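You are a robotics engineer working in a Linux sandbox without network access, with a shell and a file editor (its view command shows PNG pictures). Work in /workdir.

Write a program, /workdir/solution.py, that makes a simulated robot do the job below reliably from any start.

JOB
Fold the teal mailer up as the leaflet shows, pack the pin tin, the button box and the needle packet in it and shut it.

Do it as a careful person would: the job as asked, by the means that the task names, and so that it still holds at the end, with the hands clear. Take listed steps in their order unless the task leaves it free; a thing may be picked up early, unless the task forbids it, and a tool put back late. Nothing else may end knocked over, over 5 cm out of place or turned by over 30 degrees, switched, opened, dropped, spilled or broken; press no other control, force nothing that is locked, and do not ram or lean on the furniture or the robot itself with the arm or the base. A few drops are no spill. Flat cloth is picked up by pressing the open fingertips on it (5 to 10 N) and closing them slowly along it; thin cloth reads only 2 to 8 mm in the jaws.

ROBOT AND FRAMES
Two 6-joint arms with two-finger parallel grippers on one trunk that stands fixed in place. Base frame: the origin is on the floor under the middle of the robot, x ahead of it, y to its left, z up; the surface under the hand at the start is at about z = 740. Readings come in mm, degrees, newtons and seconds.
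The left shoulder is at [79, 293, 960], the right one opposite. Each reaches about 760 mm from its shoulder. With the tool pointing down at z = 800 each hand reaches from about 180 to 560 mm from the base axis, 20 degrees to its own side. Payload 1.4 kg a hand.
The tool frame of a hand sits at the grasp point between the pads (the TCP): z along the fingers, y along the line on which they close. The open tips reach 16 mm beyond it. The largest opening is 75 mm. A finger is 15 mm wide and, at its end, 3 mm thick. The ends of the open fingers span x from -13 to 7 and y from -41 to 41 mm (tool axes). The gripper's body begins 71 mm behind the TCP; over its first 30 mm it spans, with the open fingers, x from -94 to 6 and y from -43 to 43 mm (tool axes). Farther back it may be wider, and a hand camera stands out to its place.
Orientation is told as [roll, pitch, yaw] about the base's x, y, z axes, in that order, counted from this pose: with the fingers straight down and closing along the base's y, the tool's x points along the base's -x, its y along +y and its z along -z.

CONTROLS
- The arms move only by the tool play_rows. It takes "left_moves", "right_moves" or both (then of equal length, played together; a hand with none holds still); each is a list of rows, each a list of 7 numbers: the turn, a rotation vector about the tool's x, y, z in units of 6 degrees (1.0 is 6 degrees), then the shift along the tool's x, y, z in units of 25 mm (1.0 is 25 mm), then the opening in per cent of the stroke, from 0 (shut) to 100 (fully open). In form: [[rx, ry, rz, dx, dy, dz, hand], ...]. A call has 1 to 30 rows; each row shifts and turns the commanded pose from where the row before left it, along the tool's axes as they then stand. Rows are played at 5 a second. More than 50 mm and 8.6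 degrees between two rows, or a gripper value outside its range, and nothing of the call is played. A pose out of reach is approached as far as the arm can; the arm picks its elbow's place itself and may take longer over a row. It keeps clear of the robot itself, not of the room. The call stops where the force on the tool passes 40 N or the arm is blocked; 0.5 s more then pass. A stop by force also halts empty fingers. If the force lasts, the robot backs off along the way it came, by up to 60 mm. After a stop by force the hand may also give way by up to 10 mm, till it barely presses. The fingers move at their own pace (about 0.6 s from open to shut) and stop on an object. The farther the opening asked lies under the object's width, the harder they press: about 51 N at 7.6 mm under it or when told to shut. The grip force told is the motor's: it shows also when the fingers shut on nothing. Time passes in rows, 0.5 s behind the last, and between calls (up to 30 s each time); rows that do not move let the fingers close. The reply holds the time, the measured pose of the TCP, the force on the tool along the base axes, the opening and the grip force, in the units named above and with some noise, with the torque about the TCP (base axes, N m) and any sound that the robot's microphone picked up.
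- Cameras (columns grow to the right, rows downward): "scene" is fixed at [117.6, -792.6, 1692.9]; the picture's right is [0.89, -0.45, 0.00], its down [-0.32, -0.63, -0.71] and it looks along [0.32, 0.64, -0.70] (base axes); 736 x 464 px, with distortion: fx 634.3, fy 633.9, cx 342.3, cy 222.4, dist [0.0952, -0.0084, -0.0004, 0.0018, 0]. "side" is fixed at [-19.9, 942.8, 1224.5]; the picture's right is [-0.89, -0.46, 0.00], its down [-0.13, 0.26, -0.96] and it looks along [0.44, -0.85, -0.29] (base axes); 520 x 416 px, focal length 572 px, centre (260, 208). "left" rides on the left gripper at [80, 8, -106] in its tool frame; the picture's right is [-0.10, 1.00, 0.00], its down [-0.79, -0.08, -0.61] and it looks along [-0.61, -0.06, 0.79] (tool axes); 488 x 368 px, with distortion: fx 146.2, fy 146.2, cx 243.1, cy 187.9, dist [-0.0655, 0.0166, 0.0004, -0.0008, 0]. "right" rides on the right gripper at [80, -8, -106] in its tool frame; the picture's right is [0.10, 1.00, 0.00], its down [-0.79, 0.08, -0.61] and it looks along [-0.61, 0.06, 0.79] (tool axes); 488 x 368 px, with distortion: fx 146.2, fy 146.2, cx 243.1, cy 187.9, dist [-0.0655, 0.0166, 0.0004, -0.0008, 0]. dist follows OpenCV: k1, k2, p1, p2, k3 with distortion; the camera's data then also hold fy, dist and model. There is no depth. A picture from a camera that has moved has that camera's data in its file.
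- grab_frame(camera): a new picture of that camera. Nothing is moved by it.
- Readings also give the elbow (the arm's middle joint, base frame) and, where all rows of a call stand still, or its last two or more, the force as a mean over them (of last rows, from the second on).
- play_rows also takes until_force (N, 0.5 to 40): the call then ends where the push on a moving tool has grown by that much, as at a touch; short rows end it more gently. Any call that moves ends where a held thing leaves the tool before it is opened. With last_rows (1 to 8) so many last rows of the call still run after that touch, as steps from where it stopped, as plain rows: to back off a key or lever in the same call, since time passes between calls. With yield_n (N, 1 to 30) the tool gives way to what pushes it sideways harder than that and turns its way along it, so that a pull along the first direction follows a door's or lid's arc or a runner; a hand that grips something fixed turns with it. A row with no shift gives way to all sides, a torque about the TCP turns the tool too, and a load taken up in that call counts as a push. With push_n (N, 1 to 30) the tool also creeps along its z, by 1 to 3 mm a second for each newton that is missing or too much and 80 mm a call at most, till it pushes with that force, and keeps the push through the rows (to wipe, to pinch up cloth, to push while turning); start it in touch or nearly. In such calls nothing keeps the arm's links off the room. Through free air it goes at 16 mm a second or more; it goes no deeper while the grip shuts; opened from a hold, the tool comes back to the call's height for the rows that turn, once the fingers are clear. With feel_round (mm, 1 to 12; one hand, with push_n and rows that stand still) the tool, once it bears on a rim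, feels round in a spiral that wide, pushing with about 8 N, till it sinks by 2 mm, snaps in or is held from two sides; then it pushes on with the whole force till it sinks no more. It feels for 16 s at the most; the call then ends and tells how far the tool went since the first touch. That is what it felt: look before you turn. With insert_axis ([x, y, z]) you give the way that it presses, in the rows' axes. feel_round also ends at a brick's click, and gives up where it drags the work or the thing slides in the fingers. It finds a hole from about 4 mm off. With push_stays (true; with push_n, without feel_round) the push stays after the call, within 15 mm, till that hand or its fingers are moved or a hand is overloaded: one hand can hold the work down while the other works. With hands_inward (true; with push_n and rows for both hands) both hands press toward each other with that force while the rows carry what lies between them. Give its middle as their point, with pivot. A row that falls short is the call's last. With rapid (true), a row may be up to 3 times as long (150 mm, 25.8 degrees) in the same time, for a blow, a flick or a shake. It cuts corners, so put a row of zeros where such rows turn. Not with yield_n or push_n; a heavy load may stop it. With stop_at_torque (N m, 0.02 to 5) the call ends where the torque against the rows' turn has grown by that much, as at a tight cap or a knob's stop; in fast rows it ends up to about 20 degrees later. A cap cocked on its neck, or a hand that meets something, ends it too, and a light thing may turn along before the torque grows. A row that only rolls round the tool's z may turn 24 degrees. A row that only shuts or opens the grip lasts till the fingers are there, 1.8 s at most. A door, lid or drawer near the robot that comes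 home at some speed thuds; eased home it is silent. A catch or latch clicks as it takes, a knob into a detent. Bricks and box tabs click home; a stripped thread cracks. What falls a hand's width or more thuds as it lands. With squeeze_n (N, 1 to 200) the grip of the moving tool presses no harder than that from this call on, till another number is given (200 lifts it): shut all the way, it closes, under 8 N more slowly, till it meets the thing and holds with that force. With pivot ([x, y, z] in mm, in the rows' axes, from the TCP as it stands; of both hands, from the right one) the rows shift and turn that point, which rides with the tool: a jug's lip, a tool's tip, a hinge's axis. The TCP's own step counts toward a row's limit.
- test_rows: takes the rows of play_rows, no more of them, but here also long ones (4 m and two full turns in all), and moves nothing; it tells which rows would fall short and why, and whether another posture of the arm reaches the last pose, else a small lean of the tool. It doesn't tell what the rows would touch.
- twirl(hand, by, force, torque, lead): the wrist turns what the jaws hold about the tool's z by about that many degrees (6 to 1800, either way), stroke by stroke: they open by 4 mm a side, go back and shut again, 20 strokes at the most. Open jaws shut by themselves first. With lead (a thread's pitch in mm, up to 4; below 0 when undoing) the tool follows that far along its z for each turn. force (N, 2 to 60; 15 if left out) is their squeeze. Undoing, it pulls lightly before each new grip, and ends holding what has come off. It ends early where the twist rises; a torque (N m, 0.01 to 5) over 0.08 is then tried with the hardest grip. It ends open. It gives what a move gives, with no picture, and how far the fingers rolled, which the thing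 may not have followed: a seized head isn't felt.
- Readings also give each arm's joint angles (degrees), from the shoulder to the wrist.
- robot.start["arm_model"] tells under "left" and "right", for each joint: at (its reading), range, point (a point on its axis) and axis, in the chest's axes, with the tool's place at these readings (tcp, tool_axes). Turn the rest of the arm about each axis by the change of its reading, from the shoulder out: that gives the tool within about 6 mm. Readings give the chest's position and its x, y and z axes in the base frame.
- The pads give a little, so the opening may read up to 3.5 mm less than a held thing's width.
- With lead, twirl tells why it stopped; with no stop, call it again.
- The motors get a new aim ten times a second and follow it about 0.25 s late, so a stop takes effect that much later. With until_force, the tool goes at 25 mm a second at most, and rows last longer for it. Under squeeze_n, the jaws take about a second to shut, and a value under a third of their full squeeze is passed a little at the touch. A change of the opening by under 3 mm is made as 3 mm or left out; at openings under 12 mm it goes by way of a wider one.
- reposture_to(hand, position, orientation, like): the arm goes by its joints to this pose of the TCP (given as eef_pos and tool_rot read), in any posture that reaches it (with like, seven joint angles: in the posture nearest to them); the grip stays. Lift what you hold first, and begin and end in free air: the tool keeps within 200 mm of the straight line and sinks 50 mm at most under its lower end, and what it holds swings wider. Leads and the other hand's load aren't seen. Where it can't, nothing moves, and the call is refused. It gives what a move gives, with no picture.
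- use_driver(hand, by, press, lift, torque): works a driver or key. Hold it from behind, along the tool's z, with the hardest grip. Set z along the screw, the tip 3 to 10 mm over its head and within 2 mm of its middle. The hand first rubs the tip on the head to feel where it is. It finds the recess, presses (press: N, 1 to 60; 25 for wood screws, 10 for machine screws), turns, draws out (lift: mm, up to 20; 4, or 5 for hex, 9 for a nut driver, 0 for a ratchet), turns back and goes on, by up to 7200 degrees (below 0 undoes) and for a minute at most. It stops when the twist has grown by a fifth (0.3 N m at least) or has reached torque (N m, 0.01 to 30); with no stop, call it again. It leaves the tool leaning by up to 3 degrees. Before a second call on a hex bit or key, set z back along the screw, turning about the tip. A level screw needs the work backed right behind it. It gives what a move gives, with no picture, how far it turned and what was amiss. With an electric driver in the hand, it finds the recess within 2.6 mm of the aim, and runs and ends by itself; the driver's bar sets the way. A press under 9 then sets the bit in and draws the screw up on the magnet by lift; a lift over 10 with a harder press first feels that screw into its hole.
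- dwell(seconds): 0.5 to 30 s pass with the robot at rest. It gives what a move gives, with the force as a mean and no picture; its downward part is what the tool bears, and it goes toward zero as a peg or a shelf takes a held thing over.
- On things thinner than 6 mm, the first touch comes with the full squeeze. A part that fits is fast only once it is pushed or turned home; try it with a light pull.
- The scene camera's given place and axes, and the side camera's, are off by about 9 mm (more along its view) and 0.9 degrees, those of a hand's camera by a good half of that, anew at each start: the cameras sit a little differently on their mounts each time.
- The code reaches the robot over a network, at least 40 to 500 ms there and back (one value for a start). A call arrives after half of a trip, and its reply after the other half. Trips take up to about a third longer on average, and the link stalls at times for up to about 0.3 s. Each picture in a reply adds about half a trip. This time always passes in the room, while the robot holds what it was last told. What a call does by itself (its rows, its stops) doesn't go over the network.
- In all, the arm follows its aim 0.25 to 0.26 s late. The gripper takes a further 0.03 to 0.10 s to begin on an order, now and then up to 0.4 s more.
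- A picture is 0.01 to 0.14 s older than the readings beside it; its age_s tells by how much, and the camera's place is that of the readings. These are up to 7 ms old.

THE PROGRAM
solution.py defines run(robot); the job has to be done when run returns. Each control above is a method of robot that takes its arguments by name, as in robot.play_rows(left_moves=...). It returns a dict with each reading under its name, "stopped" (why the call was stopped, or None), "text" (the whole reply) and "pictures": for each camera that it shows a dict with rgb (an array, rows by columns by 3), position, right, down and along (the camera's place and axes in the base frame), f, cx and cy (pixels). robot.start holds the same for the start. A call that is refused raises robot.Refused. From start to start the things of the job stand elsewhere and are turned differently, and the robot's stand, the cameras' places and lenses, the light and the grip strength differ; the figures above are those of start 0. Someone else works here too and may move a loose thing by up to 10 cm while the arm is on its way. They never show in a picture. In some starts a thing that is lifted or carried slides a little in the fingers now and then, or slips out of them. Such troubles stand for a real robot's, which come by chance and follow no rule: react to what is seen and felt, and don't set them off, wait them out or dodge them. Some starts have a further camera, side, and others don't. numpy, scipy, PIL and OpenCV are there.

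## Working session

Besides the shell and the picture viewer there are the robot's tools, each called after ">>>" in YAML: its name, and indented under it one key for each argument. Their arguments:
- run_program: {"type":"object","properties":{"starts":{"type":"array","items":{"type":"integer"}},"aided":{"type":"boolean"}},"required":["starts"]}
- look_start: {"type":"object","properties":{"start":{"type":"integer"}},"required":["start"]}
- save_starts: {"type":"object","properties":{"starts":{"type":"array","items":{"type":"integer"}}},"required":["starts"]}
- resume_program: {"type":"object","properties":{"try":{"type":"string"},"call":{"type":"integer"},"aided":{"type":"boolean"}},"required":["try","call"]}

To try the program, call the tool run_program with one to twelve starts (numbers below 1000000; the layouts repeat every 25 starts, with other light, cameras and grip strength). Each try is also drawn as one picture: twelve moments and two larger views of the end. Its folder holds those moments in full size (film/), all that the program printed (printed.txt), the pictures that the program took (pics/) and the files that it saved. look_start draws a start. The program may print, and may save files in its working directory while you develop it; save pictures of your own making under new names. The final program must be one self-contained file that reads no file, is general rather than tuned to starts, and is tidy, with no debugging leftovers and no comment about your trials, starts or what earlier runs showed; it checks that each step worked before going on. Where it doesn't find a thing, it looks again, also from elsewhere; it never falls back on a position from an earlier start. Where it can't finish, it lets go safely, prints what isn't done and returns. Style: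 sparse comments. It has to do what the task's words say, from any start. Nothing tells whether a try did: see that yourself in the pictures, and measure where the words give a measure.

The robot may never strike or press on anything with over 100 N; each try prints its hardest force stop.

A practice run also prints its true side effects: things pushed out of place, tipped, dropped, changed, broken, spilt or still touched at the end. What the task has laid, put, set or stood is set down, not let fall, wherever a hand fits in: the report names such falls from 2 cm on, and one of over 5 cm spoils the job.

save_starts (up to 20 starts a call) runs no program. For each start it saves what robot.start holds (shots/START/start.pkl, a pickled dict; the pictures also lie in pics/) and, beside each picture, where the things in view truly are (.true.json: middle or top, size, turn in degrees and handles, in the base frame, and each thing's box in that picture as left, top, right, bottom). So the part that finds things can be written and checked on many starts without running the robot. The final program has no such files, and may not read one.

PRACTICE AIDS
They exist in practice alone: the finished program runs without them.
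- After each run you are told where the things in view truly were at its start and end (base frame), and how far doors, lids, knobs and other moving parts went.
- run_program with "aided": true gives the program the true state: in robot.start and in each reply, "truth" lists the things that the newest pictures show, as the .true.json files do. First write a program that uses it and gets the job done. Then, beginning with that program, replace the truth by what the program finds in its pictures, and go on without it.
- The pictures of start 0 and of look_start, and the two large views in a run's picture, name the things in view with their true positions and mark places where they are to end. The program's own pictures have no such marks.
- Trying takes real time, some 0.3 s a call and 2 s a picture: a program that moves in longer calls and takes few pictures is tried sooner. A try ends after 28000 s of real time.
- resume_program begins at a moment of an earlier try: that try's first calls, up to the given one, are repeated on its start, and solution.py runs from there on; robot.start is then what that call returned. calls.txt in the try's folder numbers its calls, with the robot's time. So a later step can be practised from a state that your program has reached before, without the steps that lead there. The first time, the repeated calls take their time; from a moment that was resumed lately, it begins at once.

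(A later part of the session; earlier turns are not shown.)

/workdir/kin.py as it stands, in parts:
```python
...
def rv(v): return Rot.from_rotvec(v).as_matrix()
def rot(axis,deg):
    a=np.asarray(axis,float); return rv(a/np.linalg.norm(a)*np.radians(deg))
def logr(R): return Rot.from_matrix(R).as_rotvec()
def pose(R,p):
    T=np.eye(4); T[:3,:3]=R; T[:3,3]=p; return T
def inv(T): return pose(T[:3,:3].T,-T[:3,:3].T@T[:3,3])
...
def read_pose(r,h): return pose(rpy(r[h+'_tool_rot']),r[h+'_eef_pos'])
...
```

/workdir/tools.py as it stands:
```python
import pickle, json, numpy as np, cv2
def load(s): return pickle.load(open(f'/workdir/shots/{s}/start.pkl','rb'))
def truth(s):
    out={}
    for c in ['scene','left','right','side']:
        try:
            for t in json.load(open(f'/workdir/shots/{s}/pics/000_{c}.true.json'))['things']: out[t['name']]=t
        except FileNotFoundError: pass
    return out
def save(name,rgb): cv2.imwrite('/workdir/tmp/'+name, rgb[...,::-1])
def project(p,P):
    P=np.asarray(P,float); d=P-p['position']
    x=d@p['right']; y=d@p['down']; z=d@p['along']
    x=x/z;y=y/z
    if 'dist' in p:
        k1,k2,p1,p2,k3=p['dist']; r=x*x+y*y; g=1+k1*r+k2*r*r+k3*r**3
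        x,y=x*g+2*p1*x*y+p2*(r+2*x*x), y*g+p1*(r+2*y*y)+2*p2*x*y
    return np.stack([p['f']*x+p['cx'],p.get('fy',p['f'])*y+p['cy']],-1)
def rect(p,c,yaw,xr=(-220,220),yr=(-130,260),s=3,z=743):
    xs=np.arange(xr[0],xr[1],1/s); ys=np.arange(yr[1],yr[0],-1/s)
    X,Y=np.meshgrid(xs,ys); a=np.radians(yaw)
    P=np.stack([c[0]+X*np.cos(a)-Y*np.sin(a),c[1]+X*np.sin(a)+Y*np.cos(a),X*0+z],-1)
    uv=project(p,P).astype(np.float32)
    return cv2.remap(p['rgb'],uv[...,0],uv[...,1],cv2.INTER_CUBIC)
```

>>> run_program:
  starts: [4,7,16]
  aided: true

```text
start 4: the program ran to its end; ended at 137 s after 77 calls; force stops 0; side effects: none; picture: runs/005_start4/film.png
truly, at the start (base frame, mm): teal mailer middle [412.0, -29.0, 741.0], turned -91.0 degrees; pin tin middle [649.0, 137.0, 748.0], turned -26.0 degrees; teal mailer inside top [416.0, -29.0, 743.0], turned -91.0 degrees; button box middle [692.0, 218.0, 748.0], turned 62.0 degrees; needle packet middle [518.0, 223.0, 748.0], turned -57.0 degrees; teal mailer front wall middle [338.0, -27.0, 741.0], turned to 0.0 degrees (shut 90.0, open 0.0); teal mailer right front ear middle [337.0, -122.0, 741.0], turned to -0.0 degrees (shut 90.0, open 0.0); teal mailer left inner wall middle [416.0, 138.0, 741.0], turned to -0.0 degrees (shut 90.0, open 0.0); teal mailer left wall top middle [415.0, 108.0, 741.0], turned to -0.0 degrees (shut 90.0, open 0.0); teal mailer left front ear middle [342.0, 68.0, 741.0], turned to -0.0 degrees (shut 90.0, open 0.0); teal mailer left outer wall middle [415.0, 77.0, 741.0], turned to -0.0 degrees (shut 90.0, open 0.0); teal mailer right outer wall middle [409.0, -135.0, 741.0], turned to -0.0 degrees (shut 90.0, open 0.0); teal mailer right wall top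 middle [408.0, -166.0, 741.0], turned to -0.0 degrees (shut 90.0, open 0.0); teal mailer right inner wall middle [407.0, -196.0, 741.0], turned to -0.0 degrees (shut 90.0, open 0.0); teal mailer left back ear middle [487.0, 64.0, 741.0], turned to 0.0 degrees (shut 90.0, open 0.0); teal mailer back wall middle [486.0, -31.0, 741.0], turned to -0.0 degrees (shut 90.0, open 0.0)
truly, at the end (base frame, mm): teal mailer middle [412.0, -29.0, 741.0], turned -91.0 degrees; pin tin middle [649.0, 137.0, 748.0], turned -26.0 degrees; teal mailer inside top [416.0, -29.0, 743.0], turned -91.0 degrees; button box middle [692.0, 218.0, 748.0], turned 62.0 degrees; needle packet middle [518.0, 223.0, 748.0], turned -57.0 degrees; ribbon reel middle [404.0, -445.0, 778.0], turned 0.0 degrees; ribbon reel middle [458.0, -445.0, 778.0], turned 0.0 degrees; teal mailer right inner wall middle [407.0, -196.0, 741.0], turned to -0.0 degrees (shut 90.0, open 0.0); teal mailer right wall top middle [408.0, -166.0, 741.0], turned to -0.0 degrees (shut 90.0, open 0.0); ribbon reel middle [512.0, -445.0, 778.0], turned 0.0 degrees; teal mailer right front ear middle [337.0, -122.0, 741.0], turned to -0.0 degrees (shut 90.0, open 0.0); teal mailer left inner wall middle [416.0, 138.0, 741.0], turned to -0.0 degrees (shut 90.0, open 0.0); teal mailer right outer wall middle [409.0, -135.0, 741.0], turned to -0.0 degrees (shut 90.0, open 0.0); reel holder middle [512.0, -445.0, 747.0], turned 0.0 degrees; teal mailer left wall top middle [415.0, 108.0, 741.0], turned to -0.0 degrees (shut 90.0, open 0.0); ribbon reel middle [566.0, -445.0, 778.0], turned 0.0 degrees
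truly, parts that move: teal mailer front wall turns from 90 (shut) to 0 (open) degrees: 0 at the start, 0 to 0 on the way, 0 at the end; teal mailer right front ear turns from 90 (shut) to 0 (open) degrees: -0 at the start, -0 to -0 on the way, -0 at the end; teal mailer left inner wall turns from 90 (shut) to 0 (open) degrees: -0 at the start, -0 to -0 on the way, -0 at the end; teal mailer left wall top turns from 90 (shut) to 0 (open) degrees: -0 at the start, -0 to -0 on the way, -0 at the end; teal mailer left front ear turns from 90 (shut) to 0 (open) degrees: -0 at the start, -0 to -0 on the way, -0 at the end; teal mailer left outer wall turns from 90 (shut) to 0 (open) degrees: -0 at the start, -0 to -0 on the way, -0 at the end; teal mailer right outer wall turns from 90 (shut) to 0 (open) degrees: -0 at the start, -0 to -0 on the way, -0 at the end; teal mailer right wall top turns from 90 (shut) to 0 (open) degrees: -0 at the start, -0 to -0 on the way, -0 at the end
 64.7] [2.6, 1.4, -0.6]
right None [-0.1 -0.7  0.4] [-0.2 -0.3 -0.2] [29.3, 53.0, 0.0, 71.7, 79.6, 48.7, -80.4] [-3.2, -0.5, 0.7]
right None [-2.2  1.7  0.7] [0.4 0.2 0.3] [17.6, 59.0, 0.0, 63.4, 47.1, 57.0, 6.8] [-2.3, -1.3, 0.3]
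right None [0.9 0.4 0.3] [ 0.4 -0.2  0.1] [17.4, 54.4, 0.0, 44.4, 70.4, 57.1, 6.8] [-3.0, -0.9, -0.7]
right None [-1.1  2.2 -1.6] [ 0.4  0.2 -0. ] [-5.2, 9.8, 0.0, 101.1, 69.3, 89.6, -5.2] [0.1, -0.1, -0.1]
left None [-0.1  1.   0.1] [ 0.1  0.2 -0.3] [31.6, 34.0, 0.0, 114.4, -7.4, 85.4, 44.8] [-1.0, 0.3, 0.6]
left None [1.6 0.3 0.1] [ 0.2 -0.2  0.3] [28.8, 40.1, 0.0, 103.0, 19.3, 55.0, 26.1] [-1.9, 0.3, 0.3]
left None [-0.6  1.  -2.2] [-0.1  0.7  0.3] [38.1, 40.3, 0.0, 98.4, 9.7, 70.3, -42.5] [1.7, -1.0, -0.7]
left None [1.8 0.5 0.6] [ 0.  -0.5 -0.3] [36.3, 55.5, 0.0, 51.6, 67.7, 61.7, -33.2] [-3.4, 1.1, 1.1]
left None [-0.4 -0.4  0.9] [-0.3  0.3 -0.2] [29.1, 66.7, 0.0, 47.5, 56.3, 62.9, 65.1] [-2.9, 1.2, -0.1]
left None [-2.2 -1.3 -0.3] [0.1 0.3 0.3] [24.0, 72.9, 0.0, 44.7, 80.1, 52.3, -10.7] [-1.8, 0.8, -1.0]
left None [-0.7 -0.2  0.3] [-0.1  0.6 -0.1] [48.2, 47.7, 0.0, 82.8, 36.5, 86.2, 6.8] [1.8, -1.6, -0.2]
left None [ 0.1  0.6 -0.7] [ 0.1 -0.2 -0.2] [21.1, 47.4, 0.0, 68.7, 57.2, 60.9, 45.3] [2.4, -1.1, -0.3]
left None [-1.3  1.8  0. ] [-0.1  0.5  0.1] [47.4, 24.3, 0.0, 119.0, -0.3, 90.2, 23.8] [0.8, -0.9, 0.3]
left None [ 1.1 -0.1 -1.4] [ 0.  -0.1 -0.3] [29.7, 63.4, 0.0, 35.1, 73.8, 86.4, 51.1] [-2.8, 1.4, -0.5]
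left None [ 0.2  0.6 -1.9] [ 0.6 -0.1 -0.1] [30.6, 32.8, 0.0, 98.9, 16.4, 78.0, 67.2] [3.2, -1.3, -1.4]
left None [ 0.5 -1.8  1.3] [-0.3  0.1  0.1] [34.5, 43.6, 0.0, 86.7, 45.2, 61.3, -15.2] [-0.6, 0.7, 0.4]
left None [-2.  -0.5  0.9] [-0.1 -0.  -0.2] [39.6, 43.1, 0.0, 87.8, 19.4, 89.8, 49.2] [1.1, 0.1, 1.1]
left None [ 2.7  0.  -1.3] [-0.3 -0.1  0.3] [43.3, 35.5, 0.0, 93.1, 19.9, 56.3, 7.4] [-1.2, 1.3, -1.7]
left None [-0.2 -0.8  1.6] [-0.6 -0.4 -0.4] [41.7, 55.1, 0.0, 58.3, 41.9, 73.9, 50.6] [-2.7, 1.7, 0.8]
left None [-2.1  0.5 -1.8] [-0.1  0.5  0.3] [42.3, 61.9, 0.0, 51.4, 46.0, 88.3, -23.1] [1.4, -2.2, 0.0]
left None [1.4 0.3 1.3] [ 0.1 -0.3 -0.2] [43.0, 73.3, 0.0, 37.9, 60.2, 61.1, 12.8] [-2.2, 1.9, 0.7]
left None [-1.8 -1.1 -1.7] [0.1 0.3 0.2] [42.9, 53.2, 0.0, 65.3, 65.7, 58.1, -68.6] [2.3, -2.0, -0.1]
left None [ 4.5 -6.7 -0.8] [-1.5 -1.3 -0.1] [42.9, 50.9, 0.0, 46.3, 85.1, 58.1, -68.9] [-4.7, 2.7, -1.8]
left None [ 0.4 -2.6 -0.9] [-0.4 -0.3 -0.3] [-5.2, 9.6, 0.0, 101.1, 69.1, 89.6, -5.4] [1.6, -0.7, -0.3]

start 7: the program ran to its end; ended at 118 s after 77 calls; force stops 0; side effects: none; picture: runs/005_start7/film.png
truly, at the start (base frame, mm): teal mailer middle [447.0, -123.0, 741.0], turned -91.0 degrees; pin tin middle [559.0, 164.0, 748.0], turned 76.0 degrees; teal mailer inside top [451.0, -123.0, 743.0], turned -91.0 degrees; button box middle [554.0, 65.0, 748.0], turned 162.0 degrees; needle packet middle [635.0, 152.0, 748.0], turned -76.0 degrees; teal mailer front wall middle [373.0, -121.0, 741.0], turned to 0.0 degrees (shut 90.0, open 0.0); teal mailer left inner wall middle [451.0, 44.0, 741.0], turned to -0.0 degrees (shut 90.0, open 0.0); teal mailer left front ear middle [377.0, -27.0, 741.0], turned to -0.0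 degrees (shut 90.0, open 0.0); teal mailer left wall top middle [450.0, 14.0, 741.0], turned to -0.0 degrees (shut 90.0, open 0.0); teal mailer right front ear middle [372.0, -216.0, 741.0], turned to -0.0 degrees (shut 90.0, open 0.0); teal mailer left outer wall middle [449.0, -17.0, 741.0], turned to -0.0 degrees (shut 90.0, open 0.0); teal mailer right outer wall middle [444.0, -229.0, 741.0], turned to -0.0 degrees (shut 90.0, open 0.0); teal mailer right wall top middle [444.0, -260.0, 741.0], turned to -0.0 degrees (shut 90.0, open 0.0); teal mailer left back ear middle [521.0, -30.0, 741.0], turned to 0.0 degrees (shut 90.0, open 0.0); teal mailer right inner wall middle [443.0, -290.0, 741.0], turned to -0.0 degrees (shut 90.0, open 0.0); teal mailer back wall middle [521.0, -125.0, 741.0], turned to -0.0 degrees (shut 90.0, open 0.0)
truly, at the end (base frame, mm): teal mailer middle [447.0, -123.0, 742.0], turned -91.0 degrees; pin tin middle [559.0, 164.0, 748.0], turned 76.0 degrees; teal mailer inside top [451.0, -123.0, 743.0], turned -91.0 degrees; button box middle [554.0, 65.0, 748.0], turned 162.0 degrees; needle packet middle [635.0, 152.0, 748.0], turned -76.0 degrees; teal mailer right inner wall middle [443.0, -290.0, 742.0], turned to -0.0 degrees (shut 90.0, open 0.0); teal mailer right front ear middle [372.0, -216.0, 742.0], turned to -0.0 degrees (shut 90.0, open 0.0); teal mailer right wall top middle [444.0, -260.0, 742.0], turned to -0.0 degrees (shut 90.0, open 0.0); ribbon reel middle [404.0, -495.0, 778.0], turned 0.0 degrees; teal mailer right outer wall middle [444.0, -229.0, 742.0], turned to 0.0 degrees (shut 90.0, open 0.0); ribbon reel middle [458.0, -495.0, 778.0], turned 0.0 degrees; teal mailer front wall middle [373.0, -121.0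, 742.0], turned to 0.0 degrees (shut 90.0, open 0.0); ribbon reel middle [512.0, -495.0, 778.0], turned 0.0 degrees; teal mailer right back ear middle [517.0, -220.0, 742.0], turned to -0.0 degrees (shut 90.0, open 0.0); reel holder middle [512.0, -495.0, 747.0], turned 0.0 degrees; ribbon reel middle [566.0, -495.0, 778.0], turned 0.0 degrees
truly, parts that move: teal mailer front wall turns from 90 (shut) to 0 (open) degrees: 0 at the start, 0 to 0 on the way, 0 at the end; teal mailer left inner wall turns from 90 (shut) to 0 (open) degrees: -0 at the start, -0 to -0 on the way, -0 at the end; teal mailer left front ear turns from 90 (shut) to 0 (open) degrees: -0 at the start, -0 to -0 on the way, -0 at the end; teal mailer left wall top turns from 90 (shut) to 0 (open) degrees: -0 at the start, -0 to -0 on the way, -0 at the end; teal mailer right front ear turns from 90 (shut) to 0 (open) degrees: -0 at the start, -0 to -0 on the way, -0 at the end; teal mailer left outer wall turns from 90 (shut) to 0 (open) degrees: -0 at the start, -0 to -0 on the way, 0 at the end; teal mailer right outer wall turns from 90 (shut) to 0 (open) degrees: -0 at the start, -0 to -0 on the way, 0 at the end; teal mailer right wall top turns from 90 (shut) to 0 (open) degrees: -0 at the start, -0 to -0 on the way, -0 at the end
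3.2, -1.0, 0.4]
right None [-0.1 -0.2  0.5] [-0.2 -0.5 -0.3] [6.3, 65.7, 0.0, 49.9, 60.5, 56.3, -6.1] [-4.3, 0.0, 0.1]
right None [-2.2 -0.7 -1.6] [-0.1  0.4  0.3] [20.8, 34.4, 0.0, 113.8, -5.8, 78.6, 36.3] [1.4, 0.1, -0.7]
right None [ 1.   1.9 -2.6] [0.2 0.1 0.3] [20.9, 20.9, 0.0, 102.5, 18.5, 78.5, 36.4] [0.5, 0.4, -0.7]
right None [-1.4 -0.3 -2.5] [ 0.1 -0.1 -0.2] [-5.6, 9.5, 0.0, 101.6, 68.8, 89.9, -5.4] [1.7, 0.1, 0.3]
left None [ 0.4  3.2 -1.6] [ 0.5 -0.4 -0. ] [36.5, 54.0, 0.0, 77.0, 26.8, 57.8, 34.2] [-2.8, 2.0, -0.1]
left None [-0.7  0.5 -2.6] [0.1 0.6 0.2] [44.0, 58.8, 0.0, 63.7, 24.4, 73.6, -37.5] [2.8, -2.0, -0.3]
left None [-0.5 -0.7 -2.7] [ 0.4  0.1 -0.4] [52.3, 42.3, 0.0, 89.2, 11.8, 93.4, 27.0] [2.6, -1.2, -0.4]
left None [ 2.3 -0.4  2. ] [ 0.  -0.7 -0.3] [37.7, 49.9, 0.0, 68.7, 27.5, 81.7, 73.1] [-2.6, 2.2, 0.3]
left None [ 1.1 -1.3  1.7] [-0.1 -0.3  0.4] [40.9, 64.4, 0.0, 47.3, 60.1, 62.5, -7.8] [0.2, 0.2, -0.2]
left None [ 1.2 -1.1  3.8] [-0.7 -0.5 -0.5] [44.6, 67.1, 0.0, 41.9, 40.7, 92.1, 53.4] [-2.9, 2.9, -0.2]
left None [ 1.  -1.7  1.4] [ 0.1 -0.4  0.7] [48.5, 56.8, 0.0, 54.7, 34.2, 59.7, 12.6] [-2.4, 1.9, -0.1]
left None [-0.2 -0.8  0.6] [ 0.1 -0.1 -0.3] [42.6, 42.0, 0.0, 90.2, 31.5, 98.4, 73.5] [0.5, -0.4, -0.2]
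left None [ 2.3 -2.2  2.7] [-0.4 -0.4  0.6] [48.1, 54.5, 0.0, 56.8, 27.2, 79.3, 20.6] [-3.1, 2.4, -0.9]
left None [ 2.2 -0.5  2.6] [-0.1 -0.3  0.3] [45.1, 61.2, 0.0, 45.8, 58.3, 65.1, -31.1] [-2.7, 2.0, 0.9]
left None [-0.2 -1.1  2.7] [ 0.1  0.  -0.5] [30.0, 54.1, 0.0, 79.6, 10.4, 74.0, 45.1] [0.5, -1.1, 0.1]
left None [ 0.5 -1.2  1.6] [-0.2 -0.   0. ] [47.5, 58.0, 0.0, 61.4, 25.8, 110.6, 18.6] [-2.1, 2.2, 0.3]
left None [-0.6 -0.2 -1.2] [ 0.6 -0.1  0.1] [34.1, 71.5, 0.0, 39.5, 51.1, 57.1, -2.5] [4.4, -1.7, -0.2]
left None [ 0.5 -0.1 -1.5] [0.2 0.3 0.2] [43.6, 45.3, 0.0, 82.2, 28.9, 82.4, -12.7] [2.2, -1.7, 0.4]
left None [-0.2  1.5 -1.1] [ 0.4  0.2 -0.4] [51.3, 41.9, 0.0, 98.9, 6.4, 104.3, 9.0] [1.5, -1.5, -0.9]
left None [0.4 0.4 0.8] [ 0.3 -0.8 -0.2] [34.1, 64.1, 0.0, 43.6, 48.9, 59.6, 18.0] [-3.9, 3.6, 0.9]
left None [-1.7  0.2 -1.6] [0.2 0.4 0.1] [42.8, 48.2, 0.0, 72.0, 40.8, 80.2, -52.8] [2.0, -1.4, -1.2]
left None [ 0.2 -0.8  0.5] [ 0.  -0.3 -0.6] [48.9, 68.7, 0.0, 37.2, 61.0, 97.5, -5.2] [-2.2, 3.1, -0.1]
left None [ -1.    2.1 -57.2] [-0.2 -0.3 -0.3] [48.8, 69.8, 0.0, 21.6, 75.2, 97.4, -5.0] [-2.2, 1.9, -0.4]
left None [  0.2   4.8 -58.3] [ 0.6 -0.2 -0.1] [-6.0, 12.6, 0.0, 111.0, 56.1, 90.6, -6.1] [0.7, -0.5, 0.0]

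start 16: the program ran to its end; ended at 132 s after 77 calls; force stops 0; side effects: none; picture: runs/005_start16/film.png
truly, at the start (base frame, mm): teal mailer middle [381.0, -85.0, 741.0], turned -96.0 degrees; pin tin middle [453.0, 193.0, 748.0], turned 127.0 degrees; teal mailer inside top [385.0, -85.0, 743.0], turned -96.0 degrees; button box middle [558.0, 167.0, 748.0], turned -42.0 degrees; needle packet middle [563.0, 77.0, 748.0], turned 71.0 degrees; teal mailer front wall middle [308.0, -77.0, 741.0], turned to -0.0 degrees (shut 90.0, open 0.0); teal mailer left front ear middle [319.0, 17.0, 741.0], turned to -0.0 degrees (shut 90.0, open 0.0); teal mailer right front ear middle [299.0, -172.0, 741.0], turned to -0.0 degrees (shut 90.0, open 0.0); teal mailer left outer wall middle [392.0, 21.0, 741.0], turned to -0.0 degrees (shut 90.0, open 0.0); teal mailer right outer wall middle [370.0, -190.0, 741.0], turned to -0.0 degrees (shut 90.0, open 0.0); teal mailer back wall middle [455.0, -92.0, 741.0], turned to -0.0 degrees (shut 90.0, open 0.0); teal mailer left wall top middle [395.0, 52.0, 741.0], turned to -0.0 degrees (shut 90.0, open 0.0); teal mailer right wall top middle [367.0, -221.0, 741.0], turned to -0.0 degrees (shut 90.0, open 0.0); teal mailer left back ear middle [463.0, 2.0, 741.0], turned to 0.0 degrees (shut 90.0, open 0.0); teal mailer right back ear middle [444.0, -186.0, 741.0], turned to 0.0 degrees (shut 90.0, open 0.0); teal mailer left inner wall middle [398.0, 81.0, 741.0], turned to -0.0 degrees (shut 90.0, open 0.0)
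truly, at the end (base frame, mm): teal mailer middle [381.0, -85.0, 741.0], turned -96.0 degrees; pin tin middle [453.0, 193.0, 748.0], turned 127.0 degrees; teal mailer inside top [385.0, -85.0, 743.0], turned -96.0 degrees; button box middle [558.0, 167.0, 748.0], turned -42.0 degrees; needle packet middle [563.0, 77.0, 748.0], turned 71.0 degrees; ribbon reel middle [404.0, -445.0, 778.0], turned 0.0 degrees; teal mailer right inner wall middle [364.0, -251.0, 741.0], turned to -0.0 degrees (shut 90.0, open 0.0); teal mailer right wall top middle [367.0, -221.0, 741.0], turned to -0.0 degrees (shut 90.0, open 0.0); ribbon reel middle [458.0, -445.0, 778.0], turned 0.0 degrees; teal mailer right outer wall middle [370.0, -190.0, 741.0], turned to -0.0 degrees (shut 90.0, open 0.0); teal mailer right front ear middle [299.0, -172.0, 741.0], turned to -0.0 degrees (shut 90.0, open 0.0); teal mailer right back ear middle [444.0, -186.0, 741.0], turned to 0.0 degrees (shut 90.0, open 0.0); ribbon reel middle [512.0, -445.0, 778.0], turned 0.0 degrees; reel holder middle [512.0, -445.0, 747.0], turned 0.0 degrees; teal mailer right lid wing middle [518.0, -186.0, 741.0], turned to 0.0 degrees (shut 90.0, open 0.0); ribbon reel middle [566.0, -445.0, 778.0], turned 0.0 degrees
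truly, parts that move: teal mailer front wall turns from 90 (shut) to 0 (open) degrees: -0 at the start, -0 to -0 on the way, -0 at the end; teal mailer left front ear turns from 90 (shut) to 0 (open) degrees: -0 at the start, -0 to -0 on the way, -0 at the end; teal mailer right front ear turns from 90 (shut) to 0 (open) degrees: -0 at the start, -0 to -0 on the way, -0 at the end; teal mailer left outer wall turns from 90 (shut) to 0 (open) degrees: -0 at the start, -0 to -0 on the way, -0 at the end; teal mailer right outer wall turns from 90 (shut) to 0 (open) degrees: -0 at the start, -0 to -0 on the way, -0 at the end; teal mailer back wall turns from 90 (shut) to 0 (open) degrees: -0 at the start, -0 to -0 on the way, -0 at the end; teal mailer left wall top turns from 90 (shut) to 0 (open) degrees: -0 at the start, -0 to -0 on the way, -0 at the end; teal mailer right wall top turns from 90 (shut) to 0 (open) degrees: -0 at the start, -0 to -0 on the way, -0 at the end
3, 1.0]
right None [-1.1  0.5  0.5] [-0.  -0.5  0. ] [27.8, 52.5, 0.0, 77.6, 45.7, 49.9, -19.2] [-2.1, -1.6, 0.6]
right None [-0.9  1.2  0. ] [ 0.1 -0.3  0.6] [16.4, 49.3, 0.0, 66.6, 70.7, 70.7, 49.4] [0.2, -0.2, 0.2]
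right None [-0.7  0.1 -2.5] [ 0.  -0.1  0.2] [16.2, 47.6, 0.0, 57.5, 81.8, 70.7, 49.5] [-0.7, 0.4, -1.5]
right None [-1.8  0.9 -0.7] [ 0.1  0.1 -0.3] [-5.4, 9.6, 0.0, 101.2, 69.4, 89.9, -5.1] [3.4, 0.3, 0.3]
left None [ 1.1  0.5 -0.3] [ 0.1 -0.3  0.1] [46.9, 72.6, 0.0, 32.4, 83.1, 43.6, -57.0] [-2.7, 2.8, 0.9]
left None [-2.3  0.2  1.3] [-0.3 -0.1 -0.5] [37.2, 77.5, 0.0, 27.4, 53.5, 62.7, 28.3] [-2.8, 0.9, 0.6]
left None [-0.  -0.2 -1.8] [ 0.4  0.4 -0.5] [40.9, 35.8, 0.0, 111.5, -6.2, 91.2, 51.7] [2.3, -1.9, -1.0]
left None [ 0.6 -1.6  0.5] [ 0.1 -0.2  0.3] [38.0, 40.0, 0.0, 103.6, 12.9, 58.2, 36.4] [-2.2, 0.6, 0.9]
left None [-0.7  1.5 -0.5] [-0.1  0.5  0.2] [46.2, 42.4, 0.0, 94.5, 9.2, 74.8, -35.6] [0.7, -0.3, 1.6]
left None [1.  0.1 1.1] [ 0.1 -0.5 -0.4] [43.6, 58.3, 0.0, 46.4, 66.5, 62.6, -25.2] [-3.7, 2.0, -0.8]
left None [-0.9 -0.8 -0.4] [-0.1 -0.  -0.4] [36.2, 66.6, 0.0, 48.0, 52.4, 64.5, 72.6] [-1.0, 0.9, -0.5]
left None [-1.7  0.7 -1.9] [0.3 0.  0.3] [31.3, 69.4, 0.0, 51.6, 70.9, 50.8, -1.5] [2.6, -1.7, -0.9]
left None [-1.1  1.5 -0.7] [ 0.1  0.2 -0.3] [55.4, 52.7, 0.0, 73.5, 40.3, 88.2, 13.6] [2.0, -1.7, -0.9]
left None [ 1.2 -0.  -1.9] [ 0.1 -0.1 -0.3] [28.9, 45.6, 0.0, 72.4, 51.3, 62.0, 54.0] [0.6, -0.2, 0.2]
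left None [-1.6  0.3 -0.9] [-0.2  0.5 -0. ] [56.4, 28.9, 0.0, 111.8, 2.6, 95.5, 31.0] [1.2, -0.7, 0.4]
left None [ 1.3  0.9 -1.6] [ 0.1 -0.4 -0.2] [36.7, 65.1, 0.0, 31.9, 74.7, 87.6, 58.1] [-3.6, 2.8, -0.5]
left None [-0.4  1.  -1.9] [ 0.2 -0.  -0.1] [39.0, 33.7, 0.0, 97.8, 15.0, 82.3, 74.6] [0.1, -0.2, -0.2]
left None [ 1.1 -0.1  0.3] [-0.2 -0.2  0.2] [42.6, 44.4, 0.0, 85.5, 41.0, 62.6, -6.0] [-0.4, 1.3, -0.7]
left None [-0.6 -0.1  1.4] [-0.3 -0.1 -0.3] [47.0, 46.4, 0.0, 81.6, 22.3, 93.4, 55.7] [-1.5, 1.5, -0.3]
left None [ 1.6 -0.1 -1.1] [-0.1 -0.1  0.3] [51.2, 38.9, 0.0, 88.0, 17.8, 60.7, 15.0] [-1.2, 0.0, -1.2]
left None [-1.4 -1.7  2.2] [-0.6 -0.4 -0.7] [48.6, 60.7, 0.0, 47.7, 45.4, 76.7, 56.7] [-2.0, 1.7, 0.0]
left None [-0.2  0.5 -1.4] [-0.1  0.1  0.3] [49.9, 56.8, 0.0, 58.4, 64.4, 57.8, -60.2] [-0.2, -1.1, -0.5]
left None [ 2.  -0.  -0.5] [-0.2 -0.  -0. ] [49.8, 57.5, 0.0, 34.2, 88.0, 57.9, -60.6] [-2.6, 1.4, -0.4]
left None [-0.8  0.3 -0.1] [-0.2 -0.2 -0.6] [-5.6, 9.5, 0.0, 101.1, 69.2, 89.8, -6.2] [-2.0, 0.2, -0.7]
```

```bash
cd /workdir; ls -la --time-style=full-iso runs/005_start*/cal.pkl runs/005_start*/solution.py; python3 -c "
from tools import *
ims=[]
for s in (4,7,16):
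    st,o=pickle.load(open(f'runs/005_start{s}/cal.pkl','rb'))
    ims.append(np.hstack([o[i][2]['rgb'] for i in (0,1,20,23)]))
save('g.png',np.vstack(ims))
"
```

```text
-rw-r--r-- 1 agent agent 22360836 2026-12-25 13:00:17.082752894 +0000 runs/005_start16/cal.pkl
-rw-r--r-- 1 agent agent     1711 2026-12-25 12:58:28.981101328 +0000 runs/005_start16/solution.py
-rw-r--r-- 1 agent agent 22360828 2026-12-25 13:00:14.498753010 +0000 runs/005_start4/cal.pkl
-rw-r--r-- 1 agent agent     1711 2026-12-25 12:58:26.356068704 +0000 runs/005_start4/solution.py
-rw-r--r-- 1 agent agent 22361197 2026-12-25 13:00:07.818753310 +0000 runs/005_start7/cal.pkl
-rw-r--r-- 1 agent agent     1711 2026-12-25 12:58:28.057265249 +0000 runs/005_start7/solution.py
```

View /workdir/tmp/g.png

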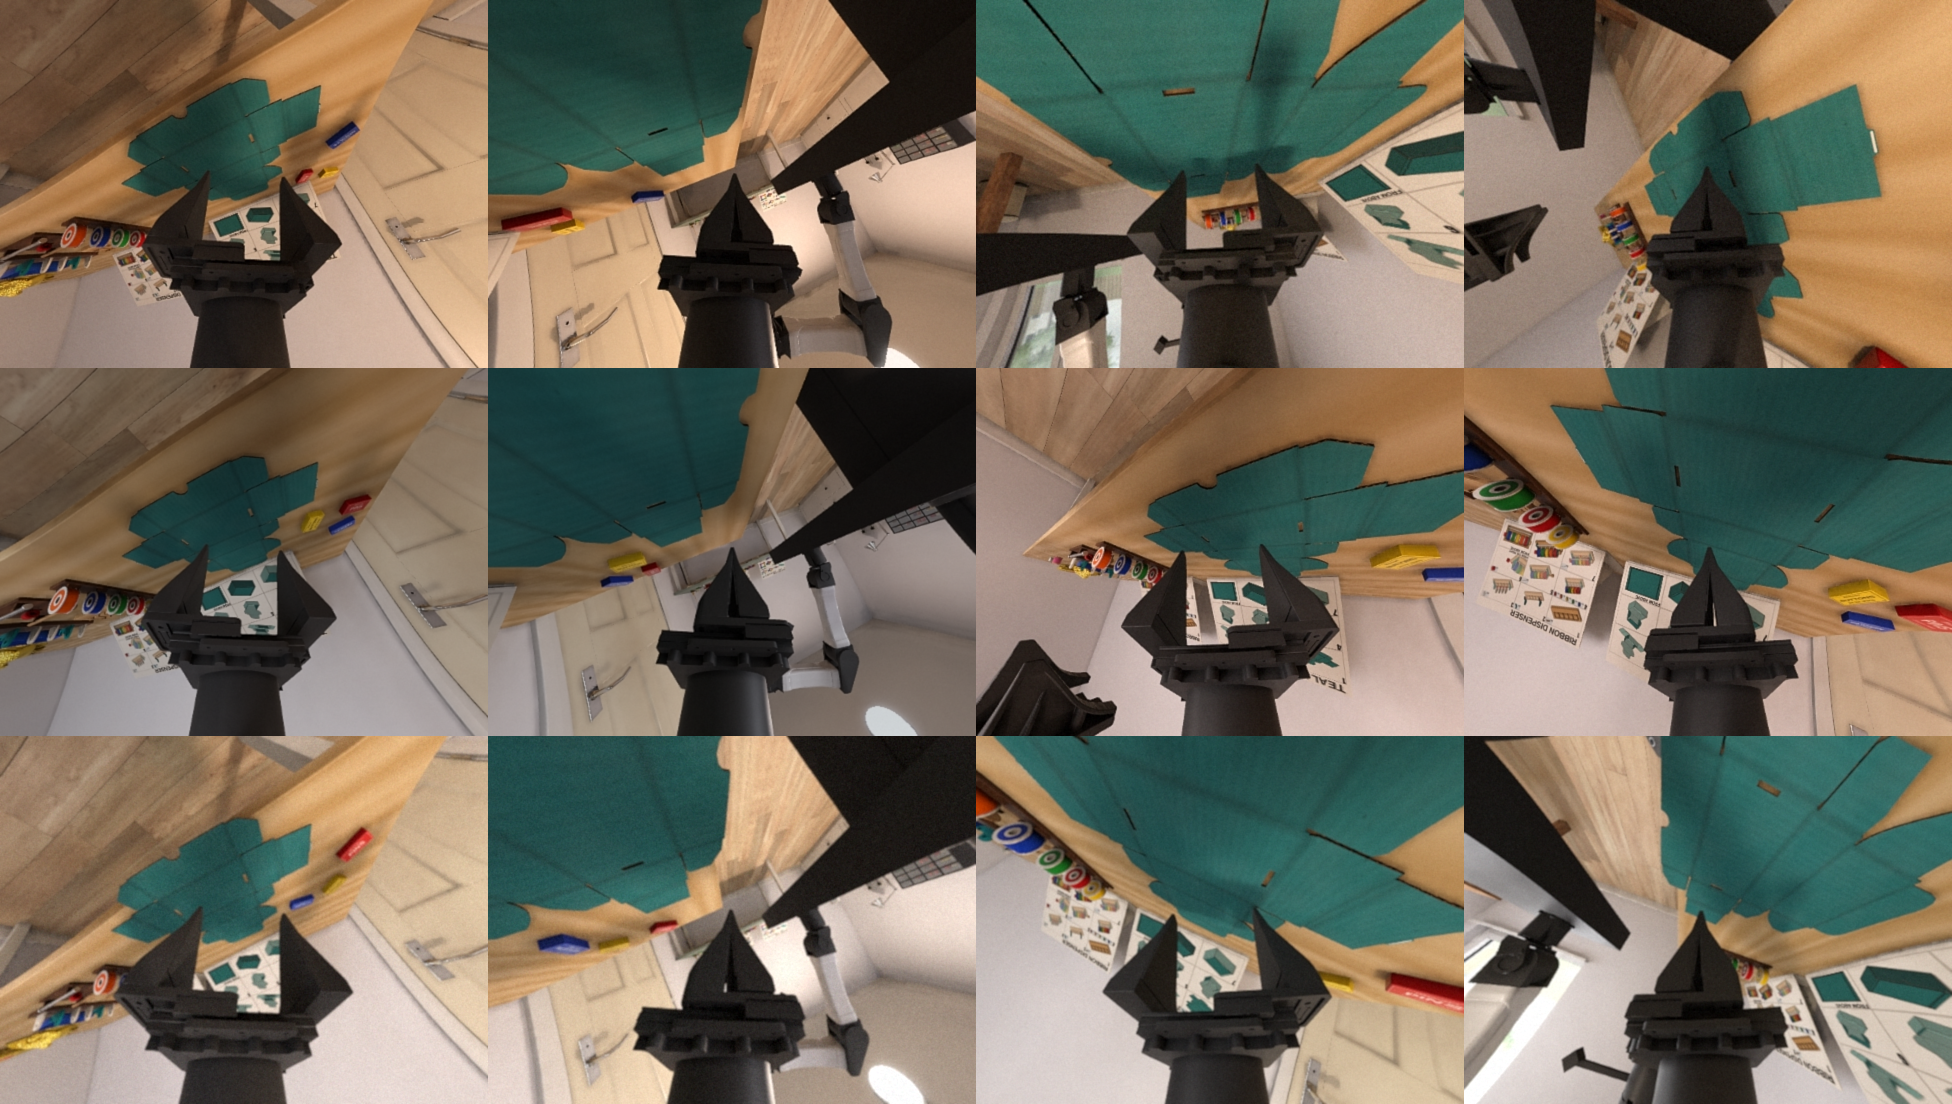

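```bash
cd /workdir; cat > vis.py <<'E'
import numpy as np, cv2
from kin import *
TH=1.5
def _arc(cx,cy,r,a0,a1,n): return [(cx+r*np.cos(a),cy+r*np.sin(a)) for a in np.radians(np.linspace(a0,a1,n))]
def _mirror(p,sx=1,sy=1): return [(sx*x,sy*y) for x,y in p]
def _sym(p): return list(p)+_mirror(p,-1)[::-1]
def make_panels():
    P={}
    P['base']=(None,(0,0),(1,0),_sym([(78.3,-46.5),(78.3,46.5)]))
    P['front']=('base',(0,-46.5),(-1,0),_sym(_arc(0,-101.5,10,90,0,5)+[(75,-101.5),(75,-46.5)]))
    P['back']=('base',(0,46.5),(1,0),_sym([(75,46.5),(75,101.5)]))
    P['lid']=('back',(0,101.5),(1,0),_sym([(67,101.5),(67,191.3)]))
    P['tuck']=('lid',(0,191.3),(1,0),_sym([(62.5,191.3)]+_arc(40.5,217.5,22,0,90,6)))
    ear=[(75,49.5),(114,49.5),(117,53),(117,84),(93,99.3),(75,99.3)]
    wing=[(67,103.5),(80,107),(95,118.5),(105,129),(113,143),(113,169),(67,185)]
    for s,n in ((-1,'L'),(1,'R')):
        P['fear'+n]=('front',(75*s,0),(0,-s),_mirror(ear,s,-1))
        P['bear'+n]=('back',(75*s,0),(0,-s),_mirror(ear,s))
        P['outer'+n]=('base',(78.3*s,0),(0,-s),_mirror([(78.3,-48),(133.4,-48),(133.4,48),(78.3,48)],s))
        P['top'+n]=('outer'+n,(133.4*s,0),(0,-s),_mirror([(133.4,-44.3),(140.2,-44.3),(140.2,44.3),(133.4,44.3)],s))
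        P['inner'+n]=('top'+n,(140.2*s,0),(0,-s),_mirror([(140.2,-44.3),(193,-41.5),(193,41.5),(140.2,44.3)],s))
        P['wing'+n]=('lid',(67*s,0),(0,-s),_mirror(wing,s))
    out={}
    for n,(par,pt,ax,poly) in P.items():
        poly=np.array(poly,float); poly=poly[np.linalg.norm(poly-np.roll(poly,1,0),axis=1)>1e-6]
        if cv2.contourArea(poly.astype(np.float32),True)<0: poly=poly[::-1]
        out[n]=dict(parent=par,pt=np.array([*pt,0.]),ax=np.array([*ax,0.]),poly=poly)
    return out
PAN=make_panels(); NAMES=list(PAN); HINGES=NAMES[1:]
def frames(B,ang):
    F={'base':B}
    for n in HINGES:
        p=PAN[n]; R=rot(p['ax'],ang.get(n,0.)); F[n]=F[p['parent']]@pose(R,p['pt']-R@p['pt'])
    return F
def inside(poly,xy):
    a=poly; b=np.roll(poly,-1,0); x=xy[:,:1]; y=xy[:,1:2]
    c=((a[:,1]>y)!=(b[:,1]>y))&(x<a[:,0]+(y-a[:,1])*(b[:,0]-a[:,0])/(b[:,1]-a[:,1]+1e-12))
    return c.sum(1)%2==1
def edge_samples(step=5):
    pts=[];nrm=[];own=[];seg=[]
    for i,n in enumerate(NAMES):
        poly=PAN[n]['poly']
        for j,(a,b) in enumerate(zip(poly,np.roll(poly,-1,0))):
            L=np.linalg.norm(b-a); k=max(1,int(L/step)); d=(b-a)/L; o=np.array([d[1],-d[0]])
            p=a+np.outer((np.arange(k)+.5)/k,b-a)
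            free=np.ones(k,bool)
            for m in NAMES:
                if m!=n and (PAN[m]['parent']==n or PAN[n]['parent']==m): free&=~inside(PAN[m]['poly'],p+0.5*o)
            for x in p[free]: pts.append([*x,0]); nrm.append([*o,0]); own.append(i); seg.append(j)
    return np.array(pts),np.array(nrm),np.array(own),np.array(seg)
EP,EN,EO,ES=edge_samples()
def cam_pose(p):
    u,_,v=np.linalg.svd(np.c_[p['right'],p['down'],p['along']]); return pose(u@v,p['position'])
def to_px(p,X):
    z=np.maximum(X[...,2],1e-3); x=X[...,0]/z; y=X[...,1]/z
    if 'dist' in p:
        k1,k2,p1,p2,k3=p['dist']; r=np.minimum(x*x+y*y,9); g=1+k1*r+k2*r*r+k3*r**3
        x,y=x*g+2*p1*x*y+p2*(r+2*x*x), y*g+p1*(r+2*y*y)+2*p2*x*y
    return np.stack([p['f']*x+p['cx'],p.get('fy',p['f'])*y+p['cy']],-1)
def apply(T,X): return np.asarray(X,float)@T[:3,:3].T+T[:3,3]
def proj(p,C,X): return to_px(p,apply(inv(C),X))
def sample(im,uv):
    uv=uv.astype(np.float32); return cv2.remap(im,uv[...,0],uv[...,1],cv2.INTER_LINEAR,borderMode=cv2.BORDER_REPLICATE)
def draw(p,C,F,s=2,col=(255,255,0)):
    im=cv2.resize(p['rgb'],None,fx=s,fy=s,interpolation=cv2.INTER_CUBIC)
    for n in NAMES:
        poly=PAN[n]['poly']; side=np.sign(apply(inv(F[n]),C[:3,3])[2])
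        pts=np.concatenate([np.linspace(a,b,6,endpoint=False) for a,b in zip(poly,np.roll(poly,-1,0))])
        X=apply(inv(C)@F[n],np.c_[pts,np.full(len(pts),TH*side)]); uv=(to_px(p,X)+.5)*s-.5
        for i in range(len(uv)):
            j=(i+1)%len(uv)
            if min(X[i,2],X[j,2])>10 and np.abs(uv[[i,j]]).max()<4000: cv2.line(im,tuple((uv[i]*8).astype(int)),tuple((uv[j]*8).astype(int)),col,1,cv2.LINE_AA,3)
    return im
E
cat > tmp/fit1.py <<'E'
import sys; sys.path.insert(0,'/workdir')
from tools import load,truth,save,pickle
from vis import *
def measure(p,C,X,N,R):
    f=p['rgb'].astype(np.float32)
    uv=proj(p,C,X); n=proj(p,C,X+N*0.5)-uv; t=proj(p,C,X+np.cross([0,0,1],N)*0.5)-uv
    t/=np.linalg.norm(t,axis=1)[:,None]+1e-9; m=np.c_[t[:,1],-t[:,0]]; m*=np.sign((m*n).sum(1))[:,None]
    ds=np.arange(-R-3,R+3.01,0.5)
    prof=sum(sample(f,uv[:,None]+ds[None,:,None]*m[:,None]+k*t[:,None]) for k in(-1,0,1))/3
    s=prof[...,1]-prof[...,0]; tot=prof.sum(-1)/3+8
    w=5
    si=s[:,:-2*w]; so=s[:,2*w:]; 
    g=np.zeros_like(si); g=(s[:,w-1:-w-1]-s[:,w+1:len(ds)-w+1])
    ok=(si/tot[:,:-2*w]>0.25)&(so/tot[:,2*w:]<-0.03)&(tot[:,2*w:]>0.6*tot[:,:-2*w])
    sc=np.where(ok,g*np.exp(-0.5*(ds[w:-w]/(R*0.8))**2),0)
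    k=sc.argmax(1); i=np.arange(len(k)); good=sc[i,k]>2
    seg=s[i[:,None],k[:,None]+np.arange(2*w+1)]
    a=np.clip((seg-seg[:,-1:])/(seg[:,:1]-seg[:,-1:]+1e-6),0,1)
    d=ds[k]+(a.sum(1)-0.5)*0.5
    H,W=f.shape[:2]; z=apply(inv(C),X)[:,2]
    good&=(z>10)&(uv[:,0]>3)&(uv[:,0]<W-4)&(uv[:,1]>3)&(uv[:,1]<H-4)
    return uv,m,d,good
def fitcam(p,B,C0=None,Rs=(25,18,12,8,5,3,2,2)):
    C=cam_pose(p) if C0 is None else C0; C0=C.copy(); tot=np.zeros(6)
    X=apply(B,EP+[0,0,TH]); N=EN@B[:3,:3].T
    for R in Rs:
        uv,m,d,good=measure(p,C,X,N,R)
        Jm=np.zeros((len(X),6))
        for k in range(6):
            e=np.zeros(6); e[k]=1e-2
            Jm[:,k]=((proj(p,C@pose(rv(np.radians(e[3:])),e[:3]),X)-uv)*m).sum(1)/1e-2
        x=np.zeros(6); P=np.diag([1/10**2]*3+[1/4**2]*3)
        for it in range(6):
            r=d-Jm@x; sg=max(0.3,R/5); w=good/(1+(r/sg)**2)**(1 if it else 0)/sg**2/4
            Hs=Jm.T@(w[:,None]*Jm)+P
            x=np.linalg.solve(Hs,Jm.T@(w*d)-P@tot)
        tot+=x; C=C@pose(rv(np.radians(x[3:])),x[:3])
    r=d-Jm@x
    return C,Hs,good,r
if __name__=='__main__':
  np.set_printoptions(precision=1,suppress=True,linewidth=200)
  res={}
  for s in (4,7,16):
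    st,o=pickle.load(open(f'/workdir/runs/005_start{s}/cal.pkl','rb'))
    m=truth(s)['teal mailer']; B=pose(rot([0,0,1],m['yaw']),[*m['centre'][:2],741.5]); ims=[]
    for h,r,p,T in o:
        C,Hs,good,rr=fitcam(p,B); C0=cam_pose(p); M=read_pose(r,h); Tt=C@inv(C0)@M
        if s==4: print(h,good.sum(),(np.abs(rr[good])<1).mean().round(2),np.median(np.abs(rr[good])).round(2),'tip',Tt[:3,3]-M[:3,3],'rot',np.degrees(logr(C[:3,:3]@C0[:3,:3].T)),'sd',np.sqrt(np.diag(np.linalg.inv(Hs))))
        ims.append(draw(p,C,frames(B,{}),1)); res.setdefault((s,h),[]).append((r,T,C0,C,Hs,good,rr))
    if s==4: save('g.png',np.vstack([np.hstack(ims[i:i+4]) for i in (0,4,20)]))
  pickle.dump(res,open('/workdir/tmp/res.pkl','wb'))
E
python3 tmp/fit1.py
```

```text
right 257 0.95 0.14 tip [-6.3 -9.5 -1.4] rot [-1.9  0.6 -0.4] sd [0.8 0.7 0.3 0.1 0.1 0.1]
right 120 0.99 0.2 tip [  3.9 -16.7  -2.2] rot [-2.4  1.9 -0.1] sd [1.  1.5 0.6 0.3 0.2 0.2]
right 227 0.97 0.15 tip [-4.4 -7.6  4. ] rot [-2.   0.5 -0.6] sd [0.7 0.7 0.3 0.1 0.1 0.1]
right 190 0.96 0.17 tip [-7.3 -7.9 -0.1] rot [-1.6  1.5 -0.6] sd [0.6 0.3 0.2 0.1 0.1 0.1]
right 217 0.94 0.14 tip [ -5.3 -10.4   1.8] rot [-1.1  1.9 -0.4] sd [0.7 0.4 0.3 0.1 0.1 0.1]
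right 204 0.93 0.16 tip [ -5.5 -11.3  -0.6] rot [-1.1  1.8 -0.5] sd [0.5 0.3 0.2 0.1 0.1 0.1]
right 191 0.97 0.14 tip [-7.5 -5.6  0.4] rot [-1.5  1.2 -0.7] sd [1.  0.5 0.4 0.1 0.2 0.1]
right 177 0.89 0.22 tip [-5.5 -6.4  1.8] rot [-1.5  2.3 -0.1] sd [1.1 1.  0.8 0.2 0.3 0.1]
right 220 0.94 0.16 tip [-2.5 -7.3  8.1] rot [-2.   1.5 -0.1] sd [1.1 1.  0.3 0.2 0.2 0.1]
right 210 0.97 0.14 tip [  2.6 -11.6   9.3] rot [-2.1  0.1 -0.4] sd [0.4 0.6 0.4 0.1 0.1 0.1]
right 214 0.97 0.19 tip [  8.3 -13.3   5.8] rot [-1.9  1.7 -0.6] sd [0.3 0.3 0.2 0.1 0.1 0.1]
right 251 0.94 0.13 tip [ -6.3 -10.6  -5.4] rot [-1.4  1.5 -0.6] sd [0.6 0.4 0.2 0.1 0.1 0.1]
right 191 0.97 0.14 tip [ -5.5 -11.9   1.4] rot [-2.1  1.5 -0.5] sd [0.7 0.8 0.4 0.2 0.1 0.1]
right 133 0.99 0.09 tip [  0.6 -15.5   1.4] rot [-2.1  2.1  0.3] sd [0.8 1.6 0.4 0.4 0.2 0.1]
right 259 0.93 0.23 tip [-3.4 -3.7  8.7] rot [-1.8  1.6 -0.2] sd [0.9 0.9 0.3 0.2 0.2 0.1]
right 192 0.98 0.16 tip [-4.5 -0.9  6.1] rot [-1.8  0.8 -0.5] sd [1.1 0.6 0.4 0.1 0.2 0.1]
right 136 0.95 0.15 tip [ 11.2 -13.9   2.4] rot [-2.   1.6 -0.1] sd [0.5 1.  0.4 0.2 0.1 0.1]
right 177 0.95 0.18 tip [-4.3 -8.9  3.1] rot [-1.3  2.3 -0.2] sd [0.6 0.4 0.2 0.1 0.1 0.1]
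left 201 0.91 0.22 tip [-6.4 12.5  1.5] rot [1.9 1.1 0.3] sd [0.4 0.2 0.2 0.1 0.1 0. ]
left 179 0.94 0.16 tip [ 1.  14.5  6.2] rot [1.2 0.8 0.5] sd [0.5 0.6 0.2 0.1 0.1 0.1]
left 174 0.97 0.12 tip [ 1.7 20.1  1.7] rot [ 0.9  2.1 -0. ] sd [0.4 0.3 0.3 0.1 0.1 0.1]
left 201 0.96 0.13 tip [ 5.3 15.3  9.1] rot [0.5 1.9 0.2] sd [0.5 0.5 0.3 0.1 0.1 0.1]
left 194 0.96 0.28 tip [ 1.  12.9  8.1] rot [1.7 1.1 0.2] sd [0.7 0.6 0.4 0.1 0.1 0.1]
left 204 0.96 0.19 tip [ 7.7 11.9 11.5] rot [0.5 1.3 0.7] sd [0.4 0.5 0.2 0.1 0.1 0.1]
left 174 0.96 0.14 tip [ 1.4 14.7  8.9] rot [1.6 1.3 0.1] sd [0.3 0.6 0.2 0.1 0.1 0.1]
left 232 0.98 0.2 tip [ 1.  11.9 10.4] rot [1.5 1.4 0.4] sd [1.1 0.8 0.4 0.2 0.2 0.1]
left 232 0.95 0.15 tip [-2.7 16.3  1.1] rot [2.  0.8 0.2] sd [0.5 0.5 0.2 0.1 0.1 0.1]
left 187 0.95 0.18 tip [-2.1 10.9 10.1] rot [2.  1.5 0.4] sd [1.1 0.6 0.4 0.1 0.2 0.1]
left 209 0.92 0.15 tip [-2.9 13.8  2.5] rot [2.2 1.4 0.7] sd [0.9 0.5 0.2 0.1 0.1 0.1]
left 200 0.94 0.16 tip [ 4.3 14.7 10.1] rot [0.8 1.4 0.5] sd [0.4 0.4 0.3 0.1 0.1 0.1]
left 177 0.95 0.2 tip [-2.9 15.4  3.3] rot [2.  1.  0.1] sd [0.6 0.4 0.2 0.1 0.1 0.1]
left 148 0.99 0.14 tip [ 3.9 19.3  0.2] rot [1.1 0.9 0.7] sd [0.6 1.7 0.5 0.3 0.1 0.1]
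left 178 0.96 0.17 tip [ 0.3 16.4  4.9] rot [1.9 0.9 0.1] sd [0.7 0.8 0.4 0.2 0.1 0.1]
left 190 0.94 0.14 tip [ 0.3 17.4  5.2] rot [ 1.1  1.9 -0.2] sd [0.5 0.5 0.2 0.1 0.1 0.1]
left 130 0.95 0.13 tip [ 6.8 18.4  7.3] rot [1.2 1.  0.6] sd [0.6 1.2 0.6 0.3 0.2 0.1]
left 133 0.99 0.18 tip [ 9.5 15.1  7.5] rot [0.6 1.8 0.6] sd [1.6 1.1 0.9 0.2 0.4 0.2]
```

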